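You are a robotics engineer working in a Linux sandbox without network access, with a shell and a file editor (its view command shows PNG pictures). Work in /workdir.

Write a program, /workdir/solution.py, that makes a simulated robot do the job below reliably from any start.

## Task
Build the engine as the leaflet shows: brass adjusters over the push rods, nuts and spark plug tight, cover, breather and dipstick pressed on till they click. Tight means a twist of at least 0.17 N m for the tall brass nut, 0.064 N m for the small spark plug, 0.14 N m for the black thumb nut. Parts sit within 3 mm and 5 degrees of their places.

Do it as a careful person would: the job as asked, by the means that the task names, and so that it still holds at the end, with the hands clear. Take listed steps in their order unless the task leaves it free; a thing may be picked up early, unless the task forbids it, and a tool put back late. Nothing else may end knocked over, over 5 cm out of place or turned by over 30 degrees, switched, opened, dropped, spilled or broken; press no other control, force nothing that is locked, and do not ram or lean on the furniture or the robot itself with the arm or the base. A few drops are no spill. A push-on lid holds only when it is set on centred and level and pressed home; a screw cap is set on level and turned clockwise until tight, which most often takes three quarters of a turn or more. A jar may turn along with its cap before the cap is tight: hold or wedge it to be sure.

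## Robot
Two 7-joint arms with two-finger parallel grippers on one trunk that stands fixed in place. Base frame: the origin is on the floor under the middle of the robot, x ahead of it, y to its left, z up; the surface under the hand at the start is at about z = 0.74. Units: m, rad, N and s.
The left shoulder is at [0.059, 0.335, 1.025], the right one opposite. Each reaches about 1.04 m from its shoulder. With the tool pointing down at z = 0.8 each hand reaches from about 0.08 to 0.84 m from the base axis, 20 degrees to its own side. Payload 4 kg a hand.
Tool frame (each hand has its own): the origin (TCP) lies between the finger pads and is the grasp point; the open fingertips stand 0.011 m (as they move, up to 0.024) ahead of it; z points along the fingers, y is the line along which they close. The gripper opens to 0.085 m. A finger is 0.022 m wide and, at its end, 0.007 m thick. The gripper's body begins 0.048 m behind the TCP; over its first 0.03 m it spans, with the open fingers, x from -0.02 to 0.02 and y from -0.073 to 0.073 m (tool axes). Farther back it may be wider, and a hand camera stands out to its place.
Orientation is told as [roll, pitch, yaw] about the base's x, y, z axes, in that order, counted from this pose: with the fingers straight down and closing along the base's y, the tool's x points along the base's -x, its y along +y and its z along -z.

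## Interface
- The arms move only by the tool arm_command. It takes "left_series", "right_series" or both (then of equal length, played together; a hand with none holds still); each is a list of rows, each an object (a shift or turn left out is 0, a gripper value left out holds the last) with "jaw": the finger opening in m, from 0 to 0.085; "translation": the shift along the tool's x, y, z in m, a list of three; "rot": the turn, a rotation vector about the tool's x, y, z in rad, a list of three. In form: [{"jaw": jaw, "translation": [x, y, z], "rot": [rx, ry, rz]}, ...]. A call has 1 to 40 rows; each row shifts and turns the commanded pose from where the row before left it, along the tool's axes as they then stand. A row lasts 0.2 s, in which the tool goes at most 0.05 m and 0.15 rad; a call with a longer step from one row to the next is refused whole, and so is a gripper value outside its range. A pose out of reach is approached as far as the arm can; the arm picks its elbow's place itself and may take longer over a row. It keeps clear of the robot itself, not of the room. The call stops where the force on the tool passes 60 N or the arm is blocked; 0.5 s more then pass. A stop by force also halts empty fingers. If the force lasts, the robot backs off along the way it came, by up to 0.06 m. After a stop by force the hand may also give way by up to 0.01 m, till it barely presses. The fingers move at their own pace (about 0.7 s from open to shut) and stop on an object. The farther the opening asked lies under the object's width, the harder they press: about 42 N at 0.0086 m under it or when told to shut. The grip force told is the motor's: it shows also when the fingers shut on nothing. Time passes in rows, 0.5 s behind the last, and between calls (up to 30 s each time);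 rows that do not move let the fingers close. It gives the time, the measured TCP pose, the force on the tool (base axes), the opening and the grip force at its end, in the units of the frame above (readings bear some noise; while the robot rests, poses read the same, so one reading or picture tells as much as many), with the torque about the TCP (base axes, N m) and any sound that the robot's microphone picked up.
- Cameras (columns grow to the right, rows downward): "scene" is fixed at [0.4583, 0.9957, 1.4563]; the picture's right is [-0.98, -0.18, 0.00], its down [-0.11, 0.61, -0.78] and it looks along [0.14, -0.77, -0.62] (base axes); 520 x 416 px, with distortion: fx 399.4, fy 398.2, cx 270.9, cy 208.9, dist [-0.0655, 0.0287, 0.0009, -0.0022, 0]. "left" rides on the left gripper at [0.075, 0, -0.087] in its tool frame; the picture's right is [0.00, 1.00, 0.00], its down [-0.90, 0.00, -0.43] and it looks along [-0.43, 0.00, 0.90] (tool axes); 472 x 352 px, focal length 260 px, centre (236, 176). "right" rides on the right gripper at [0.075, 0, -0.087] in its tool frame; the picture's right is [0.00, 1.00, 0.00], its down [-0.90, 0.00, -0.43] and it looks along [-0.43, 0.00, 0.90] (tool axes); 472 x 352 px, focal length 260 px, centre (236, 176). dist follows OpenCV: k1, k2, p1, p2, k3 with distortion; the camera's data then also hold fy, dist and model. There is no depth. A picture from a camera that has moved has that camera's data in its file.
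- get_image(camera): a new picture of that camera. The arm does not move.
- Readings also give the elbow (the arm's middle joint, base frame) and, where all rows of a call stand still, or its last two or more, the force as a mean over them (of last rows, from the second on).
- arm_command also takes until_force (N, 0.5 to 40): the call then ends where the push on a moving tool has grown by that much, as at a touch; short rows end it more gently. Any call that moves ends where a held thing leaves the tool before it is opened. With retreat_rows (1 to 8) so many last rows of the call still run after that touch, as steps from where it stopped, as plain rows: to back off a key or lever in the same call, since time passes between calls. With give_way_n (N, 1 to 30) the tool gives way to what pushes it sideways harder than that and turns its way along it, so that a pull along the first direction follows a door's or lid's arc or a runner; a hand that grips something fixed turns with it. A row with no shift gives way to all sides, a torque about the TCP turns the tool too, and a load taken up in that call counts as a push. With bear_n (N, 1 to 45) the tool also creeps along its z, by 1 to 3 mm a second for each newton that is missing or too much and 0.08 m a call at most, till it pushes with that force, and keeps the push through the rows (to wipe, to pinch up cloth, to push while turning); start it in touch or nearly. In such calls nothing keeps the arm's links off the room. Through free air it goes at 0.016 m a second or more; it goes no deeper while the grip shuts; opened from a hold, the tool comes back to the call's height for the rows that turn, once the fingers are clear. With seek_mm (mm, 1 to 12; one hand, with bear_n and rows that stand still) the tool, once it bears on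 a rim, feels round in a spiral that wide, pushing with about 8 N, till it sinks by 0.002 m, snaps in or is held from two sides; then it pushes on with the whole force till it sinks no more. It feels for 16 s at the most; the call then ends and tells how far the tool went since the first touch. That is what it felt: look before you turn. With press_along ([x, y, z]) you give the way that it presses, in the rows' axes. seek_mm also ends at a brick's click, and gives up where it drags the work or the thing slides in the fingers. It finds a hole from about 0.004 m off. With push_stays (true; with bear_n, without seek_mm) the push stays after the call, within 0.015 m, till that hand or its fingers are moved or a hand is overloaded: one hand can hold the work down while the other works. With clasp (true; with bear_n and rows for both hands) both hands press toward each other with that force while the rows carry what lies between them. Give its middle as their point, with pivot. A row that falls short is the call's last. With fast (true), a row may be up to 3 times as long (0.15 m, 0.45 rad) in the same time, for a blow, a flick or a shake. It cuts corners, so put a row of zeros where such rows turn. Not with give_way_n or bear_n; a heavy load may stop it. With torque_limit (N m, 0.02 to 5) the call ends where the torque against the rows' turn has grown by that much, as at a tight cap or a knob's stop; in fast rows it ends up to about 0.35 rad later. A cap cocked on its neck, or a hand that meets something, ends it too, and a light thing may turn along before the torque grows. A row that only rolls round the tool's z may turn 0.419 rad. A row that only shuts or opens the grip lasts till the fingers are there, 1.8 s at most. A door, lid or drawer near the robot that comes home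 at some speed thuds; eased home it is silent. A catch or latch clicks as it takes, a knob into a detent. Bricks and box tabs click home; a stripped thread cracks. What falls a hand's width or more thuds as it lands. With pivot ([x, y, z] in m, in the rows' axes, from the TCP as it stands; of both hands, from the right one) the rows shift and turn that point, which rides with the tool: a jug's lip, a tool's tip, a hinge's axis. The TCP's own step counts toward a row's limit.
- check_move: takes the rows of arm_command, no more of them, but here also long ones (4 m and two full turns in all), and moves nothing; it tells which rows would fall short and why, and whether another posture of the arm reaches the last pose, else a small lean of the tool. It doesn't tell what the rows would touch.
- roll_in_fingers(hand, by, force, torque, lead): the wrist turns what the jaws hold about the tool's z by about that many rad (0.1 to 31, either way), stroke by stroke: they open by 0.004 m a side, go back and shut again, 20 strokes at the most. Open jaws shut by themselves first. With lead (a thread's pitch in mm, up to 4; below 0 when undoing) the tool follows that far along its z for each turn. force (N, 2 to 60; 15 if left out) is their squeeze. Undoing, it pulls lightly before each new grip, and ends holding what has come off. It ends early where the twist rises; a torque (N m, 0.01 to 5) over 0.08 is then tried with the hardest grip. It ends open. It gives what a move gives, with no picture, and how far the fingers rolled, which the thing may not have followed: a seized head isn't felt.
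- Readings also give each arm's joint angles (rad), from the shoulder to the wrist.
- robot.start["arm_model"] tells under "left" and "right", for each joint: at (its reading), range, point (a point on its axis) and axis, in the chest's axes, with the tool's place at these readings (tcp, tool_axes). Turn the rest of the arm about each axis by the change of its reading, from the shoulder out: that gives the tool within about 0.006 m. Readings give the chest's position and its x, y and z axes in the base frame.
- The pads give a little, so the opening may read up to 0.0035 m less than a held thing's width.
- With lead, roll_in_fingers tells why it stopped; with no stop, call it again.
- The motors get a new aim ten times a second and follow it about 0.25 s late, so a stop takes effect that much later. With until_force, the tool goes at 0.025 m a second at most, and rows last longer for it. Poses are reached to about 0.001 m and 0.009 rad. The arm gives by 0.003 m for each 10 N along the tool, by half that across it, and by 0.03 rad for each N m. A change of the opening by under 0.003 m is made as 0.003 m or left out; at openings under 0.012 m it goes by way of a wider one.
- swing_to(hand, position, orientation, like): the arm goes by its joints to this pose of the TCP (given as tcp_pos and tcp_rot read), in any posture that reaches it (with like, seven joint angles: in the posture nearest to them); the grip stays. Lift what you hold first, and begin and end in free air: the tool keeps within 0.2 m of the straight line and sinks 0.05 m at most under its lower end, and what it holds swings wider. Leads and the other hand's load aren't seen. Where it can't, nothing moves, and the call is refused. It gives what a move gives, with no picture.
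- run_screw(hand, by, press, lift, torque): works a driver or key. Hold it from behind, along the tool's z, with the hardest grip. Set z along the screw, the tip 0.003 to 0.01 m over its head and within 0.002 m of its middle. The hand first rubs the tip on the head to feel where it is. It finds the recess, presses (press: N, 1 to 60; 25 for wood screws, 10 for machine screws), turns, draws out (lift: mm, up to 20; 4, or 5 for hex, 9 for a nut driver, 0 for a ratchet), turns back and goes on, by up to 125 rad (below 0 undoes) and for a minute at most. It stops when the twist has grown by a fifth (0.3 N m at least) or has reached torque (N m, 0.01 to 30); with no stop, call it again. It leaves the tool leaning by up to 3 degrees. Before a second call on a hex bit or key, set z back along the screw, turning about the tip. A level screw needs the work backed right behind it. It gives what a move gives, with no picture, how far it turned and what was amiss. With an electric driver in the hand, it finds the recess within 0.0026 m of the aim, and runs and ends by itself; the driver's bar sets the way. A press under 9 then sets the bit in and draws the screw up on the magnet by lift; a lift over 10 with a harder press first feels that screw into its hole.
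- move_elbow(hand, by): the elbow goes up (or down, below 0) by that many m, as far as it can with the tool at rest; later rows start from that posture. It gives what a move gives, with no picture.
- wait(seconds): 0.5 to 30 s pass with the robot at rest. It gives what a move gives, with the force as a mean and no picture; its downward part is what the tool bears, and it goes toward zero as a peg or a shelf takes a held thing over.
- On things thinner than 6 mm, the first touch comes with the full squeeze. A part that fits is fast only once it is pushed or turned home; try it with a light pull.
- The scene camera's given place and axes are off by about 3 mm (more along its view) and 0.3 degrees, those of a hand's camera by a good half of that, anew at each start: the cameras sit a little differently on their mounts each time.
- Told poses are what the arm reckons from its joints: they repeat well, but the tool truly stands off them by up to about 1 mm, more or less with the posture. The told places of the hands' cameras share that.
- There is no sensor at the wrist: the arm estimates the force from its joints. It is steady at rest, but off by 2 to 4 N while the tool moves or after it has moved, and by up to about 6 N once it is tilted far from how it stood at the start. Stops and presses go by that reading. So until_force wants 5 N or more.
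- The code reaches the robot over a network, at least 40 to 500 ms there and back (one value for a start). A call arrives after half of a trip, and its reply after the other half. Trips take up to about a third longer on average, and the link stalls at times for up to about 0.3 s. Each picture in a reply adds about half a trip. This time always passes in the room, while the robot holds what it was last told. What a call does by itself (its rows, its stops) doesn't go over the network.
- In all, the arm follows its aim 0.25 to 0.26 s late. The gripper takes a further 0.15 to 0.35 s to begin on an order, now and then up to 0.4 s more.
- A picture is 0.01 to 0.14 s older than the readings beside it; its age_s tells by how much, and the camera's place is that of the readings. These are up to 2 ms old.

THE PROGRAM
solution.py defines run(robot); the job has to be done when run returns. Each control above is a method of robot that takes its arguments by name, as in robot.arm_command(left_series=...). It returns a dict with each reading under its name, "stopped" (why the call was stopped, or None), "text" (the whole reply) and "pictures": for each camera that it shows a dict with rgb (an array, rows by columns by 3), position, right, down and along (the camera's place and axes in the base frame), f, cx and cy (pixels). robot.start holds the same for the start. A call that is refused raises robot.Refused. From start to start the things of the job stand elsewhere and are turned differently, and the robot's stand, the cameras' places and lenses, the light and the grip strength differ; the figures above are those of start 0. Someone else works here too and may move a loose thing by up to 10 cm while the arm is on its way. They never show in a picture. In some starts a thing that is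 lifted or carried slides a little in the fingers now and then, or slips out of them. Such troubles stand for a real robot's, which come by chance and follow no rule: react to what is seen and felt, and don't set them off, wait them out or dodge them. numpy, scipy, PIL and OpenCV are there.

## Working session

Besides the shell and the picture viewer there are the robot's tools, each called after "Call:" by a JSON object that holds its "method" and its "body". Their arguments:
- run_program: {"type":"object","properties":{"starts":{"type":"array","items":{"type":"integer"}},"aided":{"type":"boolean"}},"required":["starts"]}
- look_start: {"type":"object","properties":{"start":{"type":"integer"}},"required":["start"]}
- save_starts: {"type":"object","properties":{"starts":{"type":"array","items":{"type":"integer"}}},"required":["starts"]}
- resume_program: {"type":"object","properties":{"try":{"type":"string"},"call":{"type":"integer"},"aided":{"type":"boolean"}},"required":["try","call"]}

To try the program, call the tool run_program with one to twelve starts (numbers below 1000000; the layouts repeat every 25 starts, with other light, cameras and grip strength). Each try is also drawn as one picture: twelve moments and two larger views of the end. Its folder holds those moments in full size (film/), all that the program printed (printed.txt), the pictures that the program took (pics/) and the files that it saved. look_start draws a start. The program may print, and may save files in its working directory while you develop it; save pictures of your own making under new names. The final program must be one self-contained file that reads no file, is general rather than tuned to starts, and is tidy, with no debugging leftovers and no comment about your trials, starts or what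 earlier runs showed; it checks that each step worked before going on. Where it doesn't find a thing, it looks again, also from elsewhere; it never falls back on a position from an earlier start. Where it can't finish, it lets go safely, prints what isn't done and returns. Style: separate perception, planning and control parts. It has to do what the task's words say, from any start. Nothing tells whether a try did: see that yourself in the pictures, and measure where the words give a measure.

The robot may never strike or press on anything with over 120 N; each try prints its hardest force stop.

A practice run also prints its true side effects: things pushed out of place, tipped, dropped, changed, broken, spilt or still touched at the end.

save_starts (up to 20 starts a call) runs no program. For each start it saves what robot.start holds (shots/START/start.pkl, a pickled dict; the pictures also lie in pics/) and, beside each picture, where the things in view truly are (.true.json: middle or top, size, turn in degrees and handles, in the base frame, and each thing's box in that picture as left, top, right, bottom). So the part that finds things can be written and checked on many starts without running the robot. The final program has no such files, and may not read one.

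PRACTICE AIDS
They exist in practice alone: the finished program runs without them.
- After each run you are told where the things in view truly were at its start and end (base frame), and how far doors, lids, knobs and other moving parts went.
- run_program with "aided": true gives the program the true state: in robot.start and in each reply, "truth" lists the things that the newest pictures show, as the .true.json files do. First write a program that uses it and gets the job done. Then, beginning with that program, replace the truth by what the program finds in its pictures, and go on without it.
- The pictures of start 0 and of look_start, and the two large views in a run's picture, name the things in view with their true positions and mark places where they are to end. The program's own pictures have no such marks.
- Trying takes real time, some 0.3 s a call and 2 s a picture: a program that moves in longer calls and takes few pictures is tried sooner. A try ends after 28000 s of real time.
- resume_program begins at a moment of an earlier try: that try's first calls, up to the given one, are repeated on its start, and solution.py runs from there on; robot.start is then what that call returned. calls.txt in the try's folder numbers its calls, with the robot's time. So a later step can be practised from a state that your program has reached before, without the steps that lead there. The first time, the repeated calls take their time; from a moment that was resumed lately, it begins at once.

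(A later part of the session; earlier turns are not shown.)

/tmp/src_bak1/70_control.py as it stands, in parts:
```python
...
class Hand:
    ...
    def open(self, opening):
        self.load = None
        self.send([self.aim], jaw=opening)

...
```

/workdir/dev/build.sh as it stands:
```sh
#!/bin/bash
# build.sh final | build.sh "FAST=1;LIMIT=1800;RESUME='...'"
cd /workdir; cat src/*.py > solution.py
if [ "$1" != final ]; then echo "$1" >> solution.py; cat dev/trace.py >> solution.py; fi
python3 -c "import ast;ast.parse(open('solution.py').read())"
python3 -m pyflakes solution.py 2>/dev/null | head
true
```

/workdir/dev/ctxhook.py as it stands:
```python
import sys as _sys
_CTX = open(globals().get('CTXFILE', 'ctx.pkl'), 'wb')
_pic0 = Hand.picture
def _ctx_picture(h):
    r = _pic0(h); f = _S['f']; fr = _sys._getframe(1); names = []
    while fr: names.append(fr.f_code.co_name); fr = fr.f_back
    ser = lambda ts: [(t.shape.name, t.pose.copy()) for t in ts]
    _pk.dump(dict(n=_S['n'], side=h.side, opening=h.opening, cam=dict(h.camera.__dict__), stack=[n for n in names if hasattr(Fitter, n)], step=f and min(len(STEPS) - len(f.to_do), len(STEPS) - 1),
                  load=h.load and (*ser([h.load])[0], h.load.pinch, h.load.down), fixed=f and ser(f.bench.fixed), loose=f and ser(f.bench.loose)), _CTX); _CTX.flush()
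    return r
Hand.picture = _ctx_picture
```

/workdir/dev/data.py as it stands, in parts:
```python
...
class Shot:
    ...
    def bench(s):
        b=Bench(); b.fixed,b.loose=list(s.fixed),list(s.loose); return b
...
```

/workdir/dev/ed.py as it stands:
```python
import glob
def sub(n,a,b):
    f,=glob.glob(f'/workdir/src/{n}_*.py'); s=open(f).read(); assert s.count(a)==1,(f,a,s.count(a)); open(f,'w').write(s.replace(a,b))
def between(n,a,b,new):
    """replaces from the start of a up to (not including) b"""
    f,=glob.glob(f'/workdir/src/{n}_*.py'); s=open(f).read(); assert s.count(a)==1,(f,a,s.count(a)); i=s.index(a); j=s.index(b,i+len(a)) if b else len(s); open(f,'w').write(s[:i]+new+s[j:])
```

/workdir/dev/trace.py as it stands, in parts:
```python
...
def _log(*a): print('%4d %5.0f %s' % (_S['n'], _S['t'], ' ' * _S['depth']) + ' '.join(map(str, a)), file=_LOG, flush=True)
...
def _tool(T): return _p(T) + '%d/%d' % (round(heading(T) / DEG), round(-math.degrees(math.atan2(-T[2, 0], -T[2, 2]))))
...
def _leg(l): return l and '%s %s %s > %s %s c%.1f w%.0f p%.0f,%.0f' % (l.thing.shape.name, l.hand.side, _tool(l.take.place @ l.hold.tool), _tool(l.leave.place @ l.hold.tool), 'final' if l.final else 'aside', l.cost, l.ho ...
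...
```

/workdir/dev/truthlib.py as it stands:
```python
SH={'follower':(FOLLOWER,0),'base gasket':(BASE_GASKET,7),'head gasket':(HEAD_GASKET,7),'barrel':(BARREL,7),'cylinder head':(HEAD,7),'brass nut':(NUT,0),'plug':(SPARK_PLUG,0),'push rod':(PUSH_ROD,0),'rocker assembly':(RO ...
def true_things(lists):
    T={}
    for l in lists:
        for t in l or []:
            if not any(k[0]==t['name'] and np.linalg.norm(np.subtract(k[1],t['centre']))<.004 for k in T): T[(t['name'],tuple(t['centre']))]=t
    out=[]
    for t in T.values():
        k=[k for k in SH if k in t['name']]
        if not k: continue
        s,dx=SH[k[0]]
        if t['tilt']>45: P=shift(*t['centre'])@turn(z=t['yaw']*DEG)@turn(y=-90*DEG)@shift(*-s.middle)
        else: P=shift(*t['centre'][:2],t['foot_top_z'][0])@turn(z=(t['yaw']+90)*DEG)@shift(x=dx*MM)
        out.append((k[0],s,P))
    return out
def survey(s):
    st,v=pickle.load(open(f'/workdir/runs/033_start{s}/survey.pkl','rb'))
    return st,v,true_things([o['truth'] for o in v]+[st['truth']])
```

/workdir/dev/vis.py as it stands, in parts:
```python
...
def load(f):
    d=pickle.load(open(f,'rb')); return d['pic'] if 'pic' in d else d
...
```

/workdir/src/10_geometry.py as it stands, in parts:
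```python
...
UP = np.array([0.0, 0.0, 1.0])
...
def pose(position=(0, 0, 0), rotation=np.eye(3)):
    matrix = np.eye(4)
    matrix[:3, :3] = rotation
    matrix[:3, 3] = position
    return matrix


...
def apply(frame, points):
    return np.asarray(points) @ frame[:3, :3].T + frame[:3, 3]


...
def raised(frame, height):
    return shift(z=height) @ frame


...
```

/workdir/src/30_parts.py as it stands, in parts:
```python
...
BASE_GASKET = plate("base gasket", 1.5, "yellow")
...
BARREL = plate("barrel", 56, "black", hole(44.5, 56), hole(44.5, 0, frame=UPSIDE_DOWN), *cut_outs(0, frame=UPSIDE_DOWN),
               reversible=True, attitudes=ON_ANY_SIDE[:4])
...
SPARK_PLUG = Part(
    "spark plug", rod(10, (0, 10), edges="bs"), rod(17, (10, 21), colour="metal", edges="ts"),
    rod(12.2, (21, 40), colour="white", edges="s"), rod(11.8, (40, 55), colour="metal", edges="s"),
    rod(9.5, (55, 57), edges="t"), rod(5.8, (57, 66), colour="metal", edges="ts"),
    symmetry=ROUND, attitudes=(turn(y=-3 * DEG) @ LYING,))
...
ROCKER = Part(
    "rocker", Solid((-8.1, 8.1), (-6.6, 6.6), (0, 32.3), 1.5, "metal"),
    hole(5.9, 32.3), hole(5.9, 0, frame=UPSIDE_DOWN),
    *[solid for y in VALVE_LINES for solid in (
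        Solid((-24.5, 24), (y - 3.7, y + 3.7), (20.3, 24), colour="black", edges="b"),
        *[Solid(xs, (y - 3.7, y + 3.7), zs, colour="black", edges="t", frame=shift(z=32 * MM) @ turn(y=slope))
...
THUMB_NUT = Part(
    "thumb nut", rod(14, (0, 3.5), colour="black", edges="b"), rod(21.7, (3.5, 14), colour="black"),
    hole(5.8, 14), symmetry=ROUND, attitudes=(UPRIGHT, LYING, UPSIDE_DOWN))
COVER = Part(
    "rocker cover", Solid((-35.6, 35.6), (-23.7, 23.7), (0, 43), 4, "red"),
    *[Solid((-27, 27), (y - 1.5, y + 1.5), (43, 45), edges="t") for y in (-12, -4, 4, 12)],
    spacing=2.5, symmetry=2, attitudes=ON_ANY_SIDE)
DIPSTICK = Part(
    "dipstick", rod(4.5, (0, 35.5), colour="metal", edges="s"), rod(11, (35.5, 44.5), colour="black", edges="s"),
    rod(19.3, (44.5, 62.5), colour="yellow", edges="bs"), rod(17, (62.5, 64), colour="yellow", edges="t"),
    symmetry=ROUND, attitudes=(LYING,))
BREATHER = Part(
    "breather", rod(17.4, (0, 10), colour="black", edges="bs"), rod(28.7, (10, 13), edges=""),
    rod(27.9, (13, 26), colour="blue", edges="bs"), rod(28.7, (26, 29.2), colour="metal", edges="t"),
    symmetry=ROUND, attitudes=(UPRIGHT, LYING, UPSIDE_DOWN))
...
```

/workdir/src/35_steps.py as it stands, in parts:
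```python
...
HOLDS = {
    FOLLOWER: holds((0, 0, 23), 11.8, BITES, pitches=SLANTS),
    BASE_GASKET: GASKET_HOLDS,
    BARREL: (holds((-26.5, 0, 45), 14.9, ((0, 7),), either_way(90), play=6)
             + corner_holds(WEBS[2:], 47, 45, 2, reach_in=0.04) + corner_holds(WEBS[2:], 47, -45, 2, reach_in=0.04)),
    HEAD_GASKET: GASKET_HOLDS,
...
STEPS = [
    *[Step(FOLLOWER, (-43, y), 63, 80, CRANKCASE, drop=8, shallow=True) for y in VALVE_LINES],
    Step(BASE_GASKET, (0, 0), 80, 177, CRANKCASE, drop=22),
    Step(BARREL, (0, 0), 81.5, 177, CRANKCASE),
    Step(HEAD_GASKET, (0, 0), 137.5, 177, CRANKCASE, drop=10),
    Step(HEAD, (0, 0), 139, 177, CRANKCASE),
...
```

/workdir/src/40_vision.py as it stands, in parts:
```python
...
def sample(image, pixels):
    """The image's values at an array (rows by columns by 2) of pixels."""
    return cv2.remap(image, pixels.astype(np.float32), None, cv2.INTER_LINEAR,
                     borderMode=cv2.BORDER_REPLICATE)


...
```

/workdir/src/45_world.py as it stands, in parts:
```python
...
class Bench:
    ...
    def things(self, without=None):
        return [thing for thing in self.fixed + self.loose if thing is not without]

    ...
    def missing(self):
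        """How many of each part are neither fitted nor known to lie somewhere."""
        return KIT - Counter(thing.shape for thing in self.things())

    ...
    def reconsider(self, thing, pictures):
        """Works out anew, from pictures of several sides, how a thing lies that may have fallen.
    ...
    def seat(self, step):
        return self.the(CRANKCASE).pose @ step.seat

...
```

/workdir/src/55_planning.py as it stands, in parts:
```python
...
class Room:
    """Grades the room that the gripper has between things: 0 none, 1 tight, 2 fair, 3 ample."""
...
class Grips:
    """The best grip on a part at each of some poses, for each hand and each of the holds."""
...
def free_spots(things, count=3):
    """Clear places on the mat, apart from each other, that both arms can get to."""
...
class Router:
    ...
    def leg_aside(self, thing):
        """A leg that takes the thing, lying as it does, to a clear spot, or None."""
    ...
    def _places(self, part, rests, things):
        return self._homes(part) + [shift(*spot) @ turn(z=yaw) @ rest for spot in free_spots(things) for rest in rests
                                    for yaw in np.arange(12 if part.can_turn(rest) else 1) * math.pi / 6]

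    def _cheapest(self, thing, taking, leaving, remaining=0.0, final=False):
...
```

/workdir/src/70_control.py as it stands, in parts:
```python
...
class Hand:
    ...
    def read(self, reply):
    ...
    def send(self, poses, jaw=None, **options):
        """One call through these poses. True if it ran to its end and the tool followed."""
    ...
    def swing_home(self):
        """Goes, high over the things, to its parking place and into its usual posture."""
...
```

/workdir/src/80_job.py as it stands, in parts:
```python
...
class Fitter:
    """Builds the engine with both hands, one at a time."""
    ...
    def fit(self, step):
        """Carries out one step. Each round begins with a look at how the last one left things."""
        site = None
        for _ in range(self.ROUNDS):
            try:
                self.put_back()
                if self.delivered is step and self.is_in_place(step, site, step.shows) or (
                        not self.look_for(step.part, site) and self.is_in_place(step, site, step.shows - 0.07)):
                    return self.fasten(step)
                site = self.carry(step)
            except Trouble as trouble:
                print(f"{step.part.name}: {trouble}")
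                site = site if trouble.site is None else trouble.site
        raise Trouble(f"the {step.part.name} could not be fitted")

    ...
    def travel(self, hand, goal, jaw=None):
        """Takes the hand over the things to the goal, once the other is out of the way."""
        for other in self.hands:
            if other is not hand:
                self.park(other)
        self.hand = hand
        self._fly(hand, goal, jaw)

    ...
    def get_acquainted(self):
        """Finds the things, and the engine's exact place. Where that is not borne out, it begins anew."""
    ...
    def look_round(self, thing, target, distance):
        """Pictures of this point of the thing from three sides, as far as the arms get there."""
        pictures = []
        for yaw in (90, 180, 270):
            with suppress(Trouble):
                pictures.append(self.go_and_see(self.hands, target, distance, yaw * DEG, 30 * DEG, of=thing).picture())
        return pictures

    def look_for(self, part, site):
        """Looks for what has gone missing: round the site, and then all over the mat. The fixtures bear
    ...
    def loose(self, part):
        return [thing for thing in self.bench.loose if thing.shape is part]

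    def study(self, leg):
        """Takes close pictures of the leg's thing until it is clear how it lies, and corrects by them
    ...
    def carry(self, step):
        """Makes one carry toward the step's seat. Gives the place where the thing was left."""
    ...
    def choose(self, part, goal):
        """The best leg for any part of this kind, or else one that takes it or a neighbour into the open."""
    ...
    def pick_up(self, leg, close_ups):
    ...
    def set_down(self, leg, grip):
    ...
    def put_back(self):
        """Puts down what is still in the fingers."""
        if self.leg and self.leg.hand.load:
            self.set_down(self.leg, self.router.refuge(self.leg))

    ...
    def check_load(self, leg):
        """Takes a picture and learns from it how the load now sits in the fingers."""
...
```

```bash
cd /workdir && grep -n -B8 -A14 "did not close" runs/050_start135/log.txt | cut -c1-190; echo; grep -n -B8 -A12 "did not close" runs/050_start0/log.txt | cut -c1-190
```

```text
56- 121   255   sight_at -> base gasket 0.85 (0.73/0.98) off [-0.5 -0.2 1.0](0.4 -0.1 -0.1) T[ 1.  -0.2  0.7] tilt 0/0
57- 121   255  is_in_place -> True
58- 121   255 fit ===== 3 barrel
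59- 121   255   choose -> barrel left [481.6 405.1 802.0]-119/0 > [544.0 150.0 883.5]90/0 final c0.5 w15 p6,6
60- 124   261   review -> barrel lead 0.29 moved [-0.3  0.2  0. ] 0deg score 0.90 T[ 0.2 -0.4  0. ] tilt 0/0
61- 124   261   pick_up barrel left [481.2 405.2 802.0]-119/0 > [544.0 150.0 883.5]90/0 final c0.6 w15 p6,6
62- 127   264    review -> barrel lead 1.00 moved [-0.1  0.1  0. ] 0deg score 0.88 T[ 0.1 -0.3  0. ] tilt 0/0
63- 127   264    refine -> barrel by [ 0. -0.  0.] T[ 0.1 -0.4  0. ] tilt 0/0
64: 131   272     TROUBLE in grasp Trouble the fingers did not close on the barrel as they should
65- 136   281   take_stock [481.2 405.2 740. ] h0 ['barrel']
66- 136   281    search -> barrel [415.8 466.6 740.0] tilt 0 T[-0.   0.3  0. ] tilt 0/0
67- 145   296    reconsider -> True barrel [415.6 466.1 740.0] moved [-0.2 -0.5  0. ] score 0.86 T[-0.2 -0.2  0. ] tilt 0/0
68- 145   296   choose -> barrel left [438.9 453.5 802.0]61/0 > [544.0 150.0 883.5]-90/0 final c0.5 w15 p6,6
69- 148   332   review -> barrel lead 0.29 moved [0.2 0.1 0. ] 0deg score 0.89 T[-0. -0.  0.] tilt 0/0
70- 148   332   pick_up barrel left [439.1 453.6 802.0]62/0 > [544.0 150.0 883.5]-90/0 final c0.6 w15 p6,6
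71- 151   336    review -> barrel lead 1.00 moved [-0.1  0.2  0. ] 0deg score 0.89 T[-0.1  0.2  0. ] tilt 0/0
72- 151   336    refine -> barrel by [ 0.  -0.2  0. ] T[-0.1  0.   0. ] tilt 0/0
73- 156   346    grasp -> w 14.9 off [-0.1 0.2 -69.9](0.2 0.1 -0.1)
74- 156   346   insert 
75- 159   352    sight_load -> 0.68/0.87 mid [-0.1 -0.  -0.3] turn [-0. -0.  0.] T[0.5 0.6 0.4] tilt 0/0
76- 159   352    drift -> crankcase [-0.1 -0.   0. ] 0.02deg
77- 159   352    ease_in mouth [544.0 149.9 978.8]-90/0 depth 95.5
78- 164   375    ease_in -> True at [0.1 0.1] rel bottom 0.2

119- 214   434  is_in_place -> True
120- 214   434 fit ===== 7 brass nut
121- 214   434   choose -> brass nut right [645.0 -395.3 767.9]-138/-30 > [540.2 42.8 939.0]-90/60 final c4.5 w22 p14,14
122- 215   438      ! move_elbow ['by 0.04']
123- 218   445   review -> brass nut lead 0.18 moved [ 0.  -0.6  0. ] 0deg score 0.73 T[-0.6  0.3 -0.1] tilt 90/90
124- 218   445   pick_up brass nut right [645.1 -396.0 767.9]-138/-30 > [540.2 42.8 939.0]-90/60 final c4.3 w22 p14,14
125- 221   450    review -> brass nut lead 1.00 moved [-0.2 -0.1  0. ] 0deg score 0.71 T[-0.8  0.2 -0.1] tilt 90/90
126- 221   450    refine -> brass nut by [0.1 0.1 0. ] T[-0.7  0.3 -0.1] tilt 90/90
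127: 225   458     TROUBLE in grasp Trouble the fingers did not close on the brass nut as they should
128- 230   465   take_stock [ 645. -396.  740.] h0 ['brass nut']
129- 230   465     refine -> spark plug by [0.1 0.1 0. ] T[-0.1  0.7  0. ] tilt 0/0
130- 230   465     refine -> push rod by [ 0. -0.  0.] T[-0.1  0.7  0. ] tilt 0/0
131- 230   465    search -> brass nut [711.9 -433.5 747.1] tilt 76 T[0.1 0.5 0.7] tilt 78/76
132- 239   478    reconsider -> True brass nut [711.3 -433.0 747.1] moved [-0.4  0.2  0. ] score 0.65 T[-0.3  0.7  0.7] tilt 78/76
133- 239   478   choose -> brass nut right [733.1 -423.8 769.6]-157/-1 > [544.4 44.2 939.3]-75/75 final c4.7 w22 p14,14
134- 242   488   review -> brass nut lead 0.12 moved [ 0.  -0.2  0. ] 0deg score 0.73 T[-0.2  0.5  0.7] tilt 78/76
135- 242   488   pick_up brass nut right [733.1 -423.9 769.6]-157/-1 > [544.4 44.2 939.3]-75/75 final c4.6 w22 p14,14
136- 245   492    review -> brass nut lead 1.00 moved [0.1 0.2 0. ] 0deg score 0.73 T[-0.1  0.7  0.7] tilt 78/76
137- 245   492    refine -> brass nut by [-0.  -0.1  0. ] T[-0.2  0.6  0.7] tilt 78/76
138- 250   501    grasp -> w 21.8 off [-0.5 0.4 -69.9](0.2 -0.2 0.4)
139- 250   501   insert 
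```

```bash
cd /workdir && cat dev/show.py; cat dev/trace.py
```

```text
exec(open('/workdir/dev/data.py').read())
def tile(ims,cols=3,name='/tmp/s.png'):
    H=max(i.shape[0] for i in ims); W=max(i.shape[1] for i in ims)
    pad=[cv2.copyMakeBorder(i,0,H-i.shape[0],0,W-i.shape[1],0) for i in ims]; pad+=[np.zeros((H,W,3),np.uint8)]*(-len(pad)%cols)
    cv2.imwrite(name,np.vstack([np.hstack(pad[k:k+cols]) for k in range(0,len(pad),cols)])[...,::-1])
def near(s,part,xy): return min((t for t in s.loose if t.shape is part),key=lambda t:np.linalg.norm(t.middle[:2]-xy))
def first_survey(d):
    """Fitter, pictures of the first survey of a traced run"""
    st,c=calls(d)
    class R: Refused=KeyError; start=st
    f=Fitter(R()); pics=[]; got={h.side:([],[]) for h in f.hands}; H={h.side:h for h in f.hands}; truth=[st.get('truth')]
    for n,k,o in c:
        if 'left_tcp_pos' in o and n!='get_image': [h.read(o) for h in f.hands]
        if n=='get_image':
            got[k['camera']][0].append(dec(o)['pictures'][k['camera']]); got[k['camera']][1].append(H[k['camera']].pose); truth.append(o.get('truth'))
            if sum(len(g[0]) for g in got.values())==10: break
    for h in f.hands: h.camera.calibrate(*got[h.side]); pics+=[h.camera.picture(s,.085) for s in got[h.side][0]]
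    return f,pics,true_things(truth)
def zoom(s,part,P,z=3,n=400,dots=True,at=None):
    im=cv2.resize((255*(s.pic.rgb/255)**.8).astype(np.uint8),None,fx=z,fy=z,interpolation=cv2.INTER_CUBIC)
    _,px,_=s.pic.outline(part,P)
    for u,v in (px+.5)*z-.5 if dots else (): cv2.circle(im,(round(u),round(v)),1,(255,0,0),-1)
    u,v=(s.pic.project(apply(P,part.middle if at is None else at))*z).astype(int); return cv2.getRectSubPix(im,(n,n),(int(u),int(v)))
def held(s): return s.pic.gripper.pose@s.load.pose


# ---------------- development trace (not part of the final program) ----------------
import pickle as _pk, time as _tm, functools as _ft, traceback as _tb, os as _os
np.set_printoptions(suppress=True, linewidth=220, precision=1)
_LOG = open(globals().get('LOGFILE', 'log.txt'), 'w'); _S = {'n': 0, 't': 0, 'truth': [], 'depth': 0, 'f': None, 't0': _tm.time()}
exec(open('/workdir/dev/truthlib.py').read())
def _log(*a): print('%4d %5.0f %s' % (_S['n'], _S['t'], ' ' * _S['depth']) + ' '.join(map(str, a)), file=_LOG, flush=True)
def _p(T): return '[%.1f %.1f %.1f]' % tuple(T[:3, 3] * 1e3)
def _d(T): return _p(T) + '(%.1f %.1f %.1f)' % tuple(rotation_vector(T) / DEG)
def _tool(T): return _p(T) + '%d/%d' % (round(heading(T) / DEG), round(-math.degrees(math.atan2(-T[2, 0], -T[2, 2]))))
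def _terr(part, P):
    tr = [t for t in _S['truth'] or [] if any(k in t['name'] and v[0] is part for k, v in SH.items())]
    if not tr: return ''
    m = apply(P, part.middle); t = min(tr, key=lambda t: np.linalg.norm(m - t['centre']))
    return 'T%s tilt %.0f/%.0f' % ((m - t['centre']) * 1e3, t['tilt'], math.degrees(math.acos(np.clip(P[2, 2], -1, 1))))
class _Rec:
    def __init__(s, r):
        s.r, s.start, s.Refused = r, r.start, getattr(r, 'Refused', Exception)
        s.f = open('calls.pkl', 'wb') if not globals().get('REPLAY') else None
        if s.f: _pk.dump(r.start, s.f)
    def __getattr__(s, name):
        def call(**k):
            _S['n'] += 1
            if not globals().get('REPLAY') and (_S['n'] > globals().get('CALLS', 2500) or _tm.time() - _S['t0'] > globals().get('LIMIT', 3300)): raise RuntimeError('dev cap reached')
            try: o = getattr(s.r, name)(**k)
            except s.Refused as e:
                _log('REFUSED', name, e)
                if s.f: _pk.dump((name, k, {'refused': str(e)}), s.f)
                raise
            _S['t'] = o.get('t', _S['t']); _S['truth'] = o.get('truth', [])
            if s.f:
                oo = {**o, 'pictures': {c: {**p, 'rgb': cv2.imencode('.png', np.asarray(p['rgb']))[1]} for c, p in o.get('pictures', {}).items()}}
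                _pk.dump((name, k, oo), s.f); s.f.flush()
            extra = [l[:200] for l in o['text'].split('\n') if not l.startswith(('left_', 'right_', 'chest', 't:')) and l.strip() and 'changed by as much' not in l and 'joints allow' not in l]
            for side in ('left', 'right'):
                if o.get(side + '_joint angles', [0, 1])[1] < .08 and side + '_series' in k: extra.append('%s q2 %.2f' % (side, o[side + '_joint angles'][1]))
            if name == 'move_elbow': extra.append('by %.2f' % k['by'])
            if name != 'get_image' and extra and extra != ['every row is in reach']: _log('  !', name, extra)
            return o
        return call
def _wrap(cls, name, pre=None, post=None, deep=True):
    f = getattr(cls, name) if isinstance(cls, type) else cls[name]
    @_ft.wraps(f)
    def g(*a, **k):
        before = pre(*a, **k) if pre else None
        if isinstance(before, str): _log(name, before)
        _S['depth'] += deep
        try: r = f(*a, **k)
        except Trouble as e:
            if not getattr(e, 'logged', 0): _log('TROUBLE in', name, type(e).__name__, e); e.logged = 1
            raise
        finally: _S['depth'] -= deep
        txt = post(r, before, *a, **k) if post else None
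        if txt: _log(name, '->', txt)
        return r
    setattr(cls, name, g) if isinstance(cls, type) else cls.__setitem__(name, g)
_PARTS = {p.name: p for p in Bench.SEARCH_ORDER}
def _save(f):
    if globals().get('REPLAY'): return
    ser = lambda ts: [(t.shape.name, t.pose) for t in ts]
    _pk.dump(dict(n=_S['n'], fixed=ser(f.bench.fixed), loose=ser(f.bench.loose), left=len(f.to_do), start=_S['start'],
                  cams=[h.camera.__dict__ for h in f.hands]), open('state%d.pkl' % (len(STEPS) - len(f.to_do)), 'wb'))
def _leg(l): return l and '%s %s %s > %s %s c%.1f w%.0f p%.0f,%.0f' % (l.thing.shape.name, l.hand.side, _tool(l.take.place @ l.hold.tool), _tool(l.leave.place @ l.hold.tool), 'final' if l.final else 'aside', l.cost, l.hold.width * 1e3, (l.take.opening - l.hold.width) * 1e3, (l.leave.opening - l.hold.width) * 1e3)
exec(open('/workdir/dev/hooks.py').read())
_run = run
def run(robot):
    t0, c0 = _tm.time(), _tm.process_time()
    if globals().get('RESUME'):
        st = _pk.load(open(RESUME, 'rb')); o = robot.wait(seconds=.5); robot.start = {**st['start'], **o, 'arm_model': st['start']['arm_model']}; _S['n'] = st['n'] + 1
        def acquainted(f):
            f.bench.fixed, f.bench.loose = ([Thing(_PARTS[n], P) for n, P in st[k]] for k in ('fixed', 'loose'))
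            f.to_do = f.to_do[len(STEPS) - st['left']:]
            for h, c in zip(f.hands, st['cams']): h.camera.__dict__.update(c)
        Fitter.build = lambda f: (acquainted(f), [(f.fit(f.to_do[0]), f.to_do.pop(0)) for _ in list(f.to_do)])
    _S['start'] = {k: v for k, v in robot.start.items() if k != 'pictures'}
    try: _run(_Rec(robot))
    except Exception:
        _log(_tb.format_exc()); print(_tb.format_exc()[-500:])
        if globals().get('REPLAY'): raise
    _log('END real %.0f cpu %.0f' % (_tm.time() - t0, _tm.process_time() - c0))
```

```bash
cd /workdir && cat dev/hooks.py | cut -c1-260; ls runs | tr '\n' ' '
```

```text
def _fit(f, step): _save(f); _S['f'] = f; return '===== %d %s' % (len(STEPS) - len(f.to_do), step.part.name)
_wrap(Fitter, 'fit', _fit)
_wrap(Fitter, 'get_acquainted', None, lambda r, b, f: '; '.join('%s %s' % (t.shape.name, _p(t.pose)) for t in f.bench.things()) + ' engine ' + _d(f.bench.the(CRANKCASE).pose) + ' missing ' + str([p.name for p in f.bench.missing()]))
_wrap(Fitter, 'survey', lambda f: '')
_wrap(Fitter, 'take_stock', lambda f, pics, area, thorough=False: '%s h%.0f %s' % (area.middle * 1e3, 6 * thorough, [p.name for p in f.bench.missing()]))
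_wrap(Bench, 'search', lambda b, *a, **k: set(b.things()), lambda r, old, b, *a, **k: '; '.join('%s %s tilt %.0f %s' % (t.shape.name, _p(t.pose), math.degrees(math.acos(np.clip(t.pose[2, 2], -1, 1))), _terr(t.shape, t.pose)) for t in b.things() if t not in old
_wrap(Fitter, 'choose', None, lambda r, *a: _leg(r))
_wrap(Fitter, 'pick_up', lambda f, leg, *a: _leg(leg))
_wrap(Fitter, 'set_down', lambda f, leg, grip: _d(grip.resting))
_wrap(Fitter, 'insert', lambda *a: '')
_wrap(Fitter, 'carry'); _wrap(Fitter, 'look_for'); _wrap(Fitter, 'fasten'); _wrap(Fitter, '_fly')
_wrap(Fitter, 'is_in_place', None, lambda r, *a: str(r))
_wrap(Fitter, 'screw_on', lambda *a: '')
_wrap(Fitter, 'press_on', lambda *a: '')
_wrap(Fitter, 'come_over', lambda f, h, tool, *a: h.side + _tool(tool))
_wrap(Hand, 'swing_home', lambda h: h.side)
_wrap(Bench, 'review', lambda b, t, *a, **k: t.pose.copy(), lambda r, old, b, t, pics, *a, **k: (not r or gap(old, t.pose)[0] > 2e-3 or _S['f'] and t.shape is _S['f'].to_do[0].part) and '%s %s moved %s %.0fdeg score %.2f %s' % (t.shape.name, r and 'lead %.2f' 
_wrap(Bench, 'refine', lambda b, t, *a: t.pose.copy(), lambda r, old, b, t, *a: '%s by %s %s' % (t.shape.name, (t.pose - old)[:3, 3] * 1e3, _terr(t.shape, t.pose)))
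_wrap(Bench, 'drift', None, lambda r, _, b, host, *a: '%s %s %.2fdeg' % (host.name, (r @ b.the(host).pose - b.the(host).pose)[:3, 3] * 1e3, yaw_of(r) / DEG))
_wrap(Bench, 'sight_at', None, lambda r, _, b, part, places, *a: '%s %.2f (%.2f/%.2f) off %s %s' % (part.name, r.score, r.edges, r.colours, _d(inverse(min(places, key=lambda P: P[2, 3])) @ r.pose), _terr(part, r.pose)))
_wrap(globals(), 'sight_load', None, lambda r, _, pic, load: '%.2f/%.2f mid %s turn %s %s' % (r.edges, r.colours, (apply(r.pose, load.shape.middle) - load.middle) * 1e3, rotation_vector(r.pose @ inverse(load.pose)) / DEG, _terr(load.shape, pic.gripper.pose @ r
_wrap(Hand, 'grasp', None, lambda r, _, h, part, hold, tool: 'w %.1f off %s' % (h.opening * 1e3, _d(inverse(tool) @ h.pose)))
_wrap(Hand, 'gauge', None, lambda r, _, h, mouth: 'rim off %.1f' % ((r - mouth)[2, 3] * 1e3))
_wrap(Hand, 'ease_in', lambda h, mouth, depth, push: 'mouth %s depth %.1f' % (_tool(mouth), depth * 1e3), lambda r, _, h, mouth, depth, push: '%s at %s rel bottom %.1f' % (r, (h.pose - mouth)[:2, 3] * 1e3, (h.height - mouth[2, 3] + depth) * 1e3))
_wrap(Hand, '_feel_for_hole', lambda h, centre, *a: 'first %s' % ((h.pose - centre)[:3, 3] * 1e3))
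_wrap(Hand, '_tap', None, lambda r, _, h, centre, spot, rim: '%s z-rim %.1f' % ((h.pose - centre)[:2, 3] * 1e3, (h.height - rim) * 1e3))
_wrap(Hand, 'screw', None, lambda r, _, h, *a: '%s %s' % (r, _p(h.pose)))
if globals().get('FAST'):
    _fa = Fitter.fasten
    def _fasten(f, step):
        if step.part is NUT or step.part is SPARK_PLUG and FAST == 1: f.bench.fixed.append(Thing(step.part, raised(f.bench.seat(step), step.travel)))
        else: _fa(f, step)
    Fitter.fasten = _fasten
if globals().get('DROPS'): exec(open('/workdir/dev/drops.py').read())
if not globals().get('REPLAY'): exec(open('/workdir/dev/ctxhook.py').read())
_wrap(Bench, 'reconsider', lambda b, t, pics: t.pose.copy(), lambda r, old, b, t, pics: '%s %s %s moved %s score %.2f %s' % (r, t.shape.name, _p(t.pose), (t.middle - apply(old, t.shape.middle)) * 1e3, View(pics, b.things(t)).judge(t.shape, t.pose).score, _terr
if globals().get('X'): exec(open('/workdir/dev/%s.py' % X).read())
if 'STOP' in globals():
    _fit0 = Fitter.fit
    def _fit_stop(f, step):
        if len(STEPS) - len(f.to_do) >= STOP: f.to_do[:] = f.to_do[:1]; raise Trouble('practice stop')
        _fit0(f, step)
    Fitter.fit = _fit_stop
_wrap(Camera, 'calibrate', None, lambda r, _, c, *a: 'mount %s told %s' % (_d(inverse(CAMERA_MOUNT) @ c.mount), _d(inverse(CAMERA_MOUNT) @ c.told_mount)))
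_wrap(Bench, 'locate_engine', lambda b, p: _d(b.the(CRANKCASE).pose), lambda r, _, b, p: '%s %.2f' % (r, View(p).judge(CRANKCASE, b.the(CRANKCASE).pose).score))
002_start1 003_start0 004_start0 005_start0 006_start0 007_start0 008_start0 009_start0 010_start0 011_start0 012_start25 012_start50 012_start75 014_start25 015_start25 016_start25 017_start25 018_start25 019_start25 020_start25 021_start25 022_start25 023_start25 024_start25 025_start25 026_start25 027_start25 028_start25 029_start25 030_start25 031_start25 032_start25 033_start100 033_start101 033_start102 033_start103 033_start104 033_start105 033_start106 033_start107 033_start108 033_start109 033_start110 033_start111 034_start25 035_start0 035_start102 035_start104 035_start106 036_start106 037_start0 037_start106 037_start107 037_start111 038_start0 038_start101 038_start106 038_start111 039_start103 039_start105 039_start108 039_start110 040_start102 040_start104 040_start107 040_start109 041_start103 042_start103 043_start127 043_start129 043_start132 043_start134 044_start152 044_start154 044_start157 044_start160 045_start0 045_start111 045_start126 045_start135 046_start0 046_start126 046_start202 046_start204 047_start126 048_start0 049_start0 050_start0 050_start111 050_start135 050_start231 # NOTES (keep current)
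```

```bash
cd /workdir && for d in runs/035_start0 runs/037_start0 runs/037_start111 runs/038_start0 runs/038_start111 runs/046_start0 runs/050_*; do echo == $d; grep -A6 "slipped out" $d/log.txt 2>/dev/null | grep -E "slipped|take_stock|search ->" | cut -c1-130; done; cat dev/drops.py
```

```text
== runs/035_start0
 172   410   TROUBLE in insert Slipped the brass nut slipped out
 178   428    search -> brass nut [669.8 -157.2 750.9]
 211   500   TROUBLE in insert Slipped the brass nut slipped out
 217   517    search -> brass nut [575.5 -233.3 750.9]
== runs/037_start0
 135   277     TROUBLE in _fly Trouble the barrel slipped out
 140   290   take_stock [437.3 221.6 740. ] ['barrel']
 140   290    search -> barrel [467.4 257.7 740.0] tilt 0 T[-0.1  2.3 -3. ] tilt 4/0
 278   562     TROUBLE in _fly Trouble the brass nut slipped out
 281   565   take_stock [683.7  67.3 740. ] ['brass nut']
 281   565    search -> brass nut [688.0 63.8 750.9] tilt 90 T[-0.5  0.3 -0.1] tilt 90/90
== runs/037_start111
== runs/038_start0
 281   558     TROUBLE in _fly Trouble the brass nut slipped out
 285   563   take_stock [319.7 -99.8 740. ] ['brass nut']
 285   563    search -> brass nut [334.6 -191.7 750.9] tilt 90 T[ 0.  -1.1 -0.1] tilt 90/90
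 636  1367    TROUBLE in pick_up Trouble the rocker cover slipped out
 641  1381   take_stock [399.6   0.5 740. ] ['rocker cover']
 641  1381    search -> rocker cover [399.3 -5.1 740.0] tilt 0 T[ 0.3 -0.1  0.5] tilt 0/0
== runs/038_start111
 123   238     TROUBLE in _fly Trouble the barrel slipped out
 128   250   take_stock [424.9 321.4 740. ] ['barrel']
 128   250    search -> barrel [435.3 400.4 740.0] tilt 0 T[0.3 0.7 0. ] tilt 0/0
 252   486    TROUBLE in pick_up Trouble the brass nut slipped out
 257   499   take_stock [707.  193.7 740. ] ['brass nut']
 257   499    search -> brass nut [706.7 199.5 750.9] tilt 90 T[0.3 0.5 0.9] tilt 76/90
== runs/046_start0
  63   150     TROUBLE in _fly Trouble the cam follower slipped out
  66   153   take_stock [568.6  22.3 740. ] h0 ['cam follower']
  66   153    search -> cam follower [696.5 -37.1 740.0] tilt 0 T[0.5 4.9 8. ] tilt 90/0
== runs/050_start0
 345   682     TROUBLE in grasp Trouble the brass nut slipped out
 352   699   take_stock [397.9   0.8 740. ] h0 ['brass nut']
 352   699    search -> brass nut [385.0 1.5 747.1] tilt 76 T[ 0.8 -0.5 -0.3] tilt 90/76
== runs/050_start111
 110   212     TROUBLE in grasp Trouble the base gasket slipped out
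 115   220   take_stock [701.8 430.2 740. ] h0 ['base gasket']
 115   220    search -> base gasket [709.4 430.1 752.0] tilt 0 T[ 0.4 -1.  -0.2] tilt 0/0
 272   521     TROUBLE in grasp Trouble the brass nut slipped out
 277   528   take_stock [ 644.7 -305.2  740. ] h0 ['brass nut']
 277   528    search -> brass nut [615.9 -314.0 747.1] tilt 76 T[-0.   0.5  0.7] tilt 76/76
== runs/050_start135
 297   634     TROUBLE in _fly Trouble the brass nut slipped out
 302   647   take_stock [526.7 -21.1 740. ] h0 ['brass nut']
 305   652   take_stock [526.7 -21.1 740. ] h0 ['brass nut']
 305   652    search -> brass nut [441.7 112.9 747.1] tilt 76 T[ 0.6 -0.3  0.7] tilt 78/76
 395   830     TROUBLE in grasp Trouble the brass nut slipped out
 402   848   take_stock [401.7  -3.8 740. ] h0 ['brass nut']
 402   848    search -> brass nut [472.7 14.0 750.9] tilt 90 T[ 0.4 -0.6 -0.1] tilt 90/90
 430   918     TROUBLE in _fly Trouble the brass nut slipped out
 435   931   take_stock [496.7  80.4 740. ] h0 ['brass nut']
 440   946   take_stock [496.7  80.4 740. ] h0 ['brass nut']
 440   946    search -> brass nut [342.1 -78.4 747.1] tilt 76 T[0.6 0.4 0.7] tilt 76/76
 557  1165     TROUBLE in _fly Trouble the rocker slipped out
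 563  1181   take_stock [503.9 -68.4 740. ] h0 ['rocker']
 563  1181    search -> rocker [485.1 22.9 740.0] tilt 0 T[ 2.3 -3.9 -4.8] tilt 166/0
 871  1857     TROUBLE in grasp Trouble the rocker slipped out
== runs/050_start231
# practice: let each kind of part go once on its way, as a slip would
import random as _rn, sys as _sys
_rng = _rn.Random(); _D = {'left': None, 'done': Counter()}
Fitter.ROUNDS = 8
_g0, _s0, _f0 = Hand.grasp, Hand.send, Fitter.fit
def _grasp(h, part, hold, tool):
    _g0(h, part, hold, tool); _D['left'] = None
    if _D['done'][part] < (2 if part is NUT else 1) and part.name not in globals().get('SPARE', ()): _D['left'] = _rng.randint(*globals().get('WHEN', (6, 26)))
def _send(h, poses, jaw=None, **options):
    k = _D['left']
    if not h.load or k is None or options or jaw is not None: return _s0(h, poses, jaw, **options)
    if k >= len(poses) - 1 and not (len(poses) > 3 and _sys._getframe(2).f_code.co_name == '_fly'):
        _D['left'] = max(k - len(poses), 0); return _s0(h, poses, jaw, **options)
    k = min(k, len(poses) - 2); _D['left'] = None; _D['done'][h.load.shape] += 1
    rows = rows_through([h.aim, *poses[:k + 4]]); rows[k]['jaw'] = h.jaw = min(h.opening + 6 * MM, FULLY_OPEN)
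    _log('DROP', h.load.shape.name, _tool(poses[k]))
    h.read(h.call('arm_command', **{h.side + '_series': rows}))
    raise RuntimeError('no drop')
def _fit2(f, step):
    try: _f0(f, step)
    except Trouble as e:
        _log('GIVEN UP', e); print('GIVEN UP', e)
        if step.part in (BARREL, HEAD): raise
        with suppress(Trouble): f.put_back()
        for t in f.loose(step.part)[:1]:
            if len(f.loose(step.part)) >= sum(s.part is step.part for s in f.to_do): f.bench.loose.remove(t); f.bench.fixed.append(t)
        if sum(t.shape is step.part for t in f.bench.fixed) < sum(s.part is step.part for s in STEPS[:len(STEPS) - len(f.to_do) + 1]): f.bench.fixed.append(Thing(step.part, f.bench.seat(step)))
        f.sought = f.bench.missing()
Hand.grasp, Hand.send, Fitter.fit = _grasp, _send, _fit2
```

```bash
cd /workdir && cat > dev/x_tumble2.py <<'E'
import random as _rn
_rng = _rn.Random()
def _recover(f, step, site):
    goal = raised(f.bench.seat(step), step.travel + step.drop)
    for _ in range(7):
        try:
            f.put_back(); f.look_for(step.part, site); leg = f.choose(step.part, goal)
            if leg.final:
                ups = f.study(leg); leg = f.router.leg(leg.thing, goal)
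                if leg and leg.final:
                    f.pick_up(leg, ups); f.check_load(leg); _log('X HELD', step.part.name); return leg
            else: site = _carry_aside(f, step)
        except Trouble as e: _log('X trouble', e); site = site if e.site is None else e.site
    _log('X GIVEN UP', step.part.name)
def _carry_aside(f, step):
    ins = Fitter.insert
    Fitter.insert = lambda f, leg, step: f.set_down(leg, leg.take)
    try: f.carry(step); return f.leg.thing.middle
    finally: Fitter.insert = ins
def _xb(f):
    for hand in f.hands:
        with suppress(Trouble): hand.swing_home()
    f.get_acquainted(); _S['f'] = f
    b = f.bench; _log('missing', b.missing())
    by = {s.part: s for s in STEPS}
    f.to_do = [by[ROCKER]]
    try:
        for ks in ((6, 7), (1,)):
            for _ in range(3):
                th, = f.loose(ROCKER); things = b.things(without=th); room = Room(things)
                def plan(ks): return f.router._cheapest(th, Grips(ROCKER, HOLDS[ROCKER], [th.pose], room, f.hands), Grips(ROCKER, HOLDS[ROCKER], f.router._places(ROCKER, [ROCKER.rests[k] for k in ks], things), room, f.hands))
                ups = f.study(plan(ks) or f.router.leg_aside(th)); good = plan(ks); leg = good or f.router.leg_aside(th)
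                _log('X lay', ks, _leg(leg)); f.pick_up(leg, ups); f.set_down(leg, leg.leave); site = th.middle
                b.reconsider(th, f.look_round(th, th.middle, .205))
                if good: break
    except (Trouble, ValueError) as e: _log('X trouble', e)
    for th in f.loose(ROCKER): site = th.middle; b.loose.remove(th)
    for part in [ROCKER] + _rng.sample([THUMB_NUT, COVER, DIPSTICK, BREATHER, SPARK_PLUG, BASE_GASKET, BARREL], 7):
        step = by[part]; f.to_do = [step]
        try:
            leg = _recover(f, step, site if part is ROCKER else None)
            if not leg: continue
            h = leg.hand; spot = _rng.choice(free_spots(b.things()))
            f.travel(h, pose(spot + UP * _rng.uniform(0.10, 0.18), h.aim[:3, :3])); _log('X DROP', part.name, _tool(h.aim))
            site = apply(h.pose, h.load.middle); h.load = None; h.send([h.aim] * 3, jaw=h.opening + 0.01)
            leg = _recover(f, step, site)
            if leg: f.put_back()
        except Trouble as e: _log('X trouble', e)
Fitter.build = _xb
E
python3 - <<'E'
exec(open('/workdir/dev/ed.py').read())
sub(80,'''    except Trouble as trouble:
        print(f"Stopped:''','''    except Exception as trouble:  # whatever ends the work, the hands still have to let go and get clear
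        print(f"Stopped:''')
E
dev/build.sh "FAST=1;LIMIT=1700;X='x_tumble2'"
```

```text
(no output)
```

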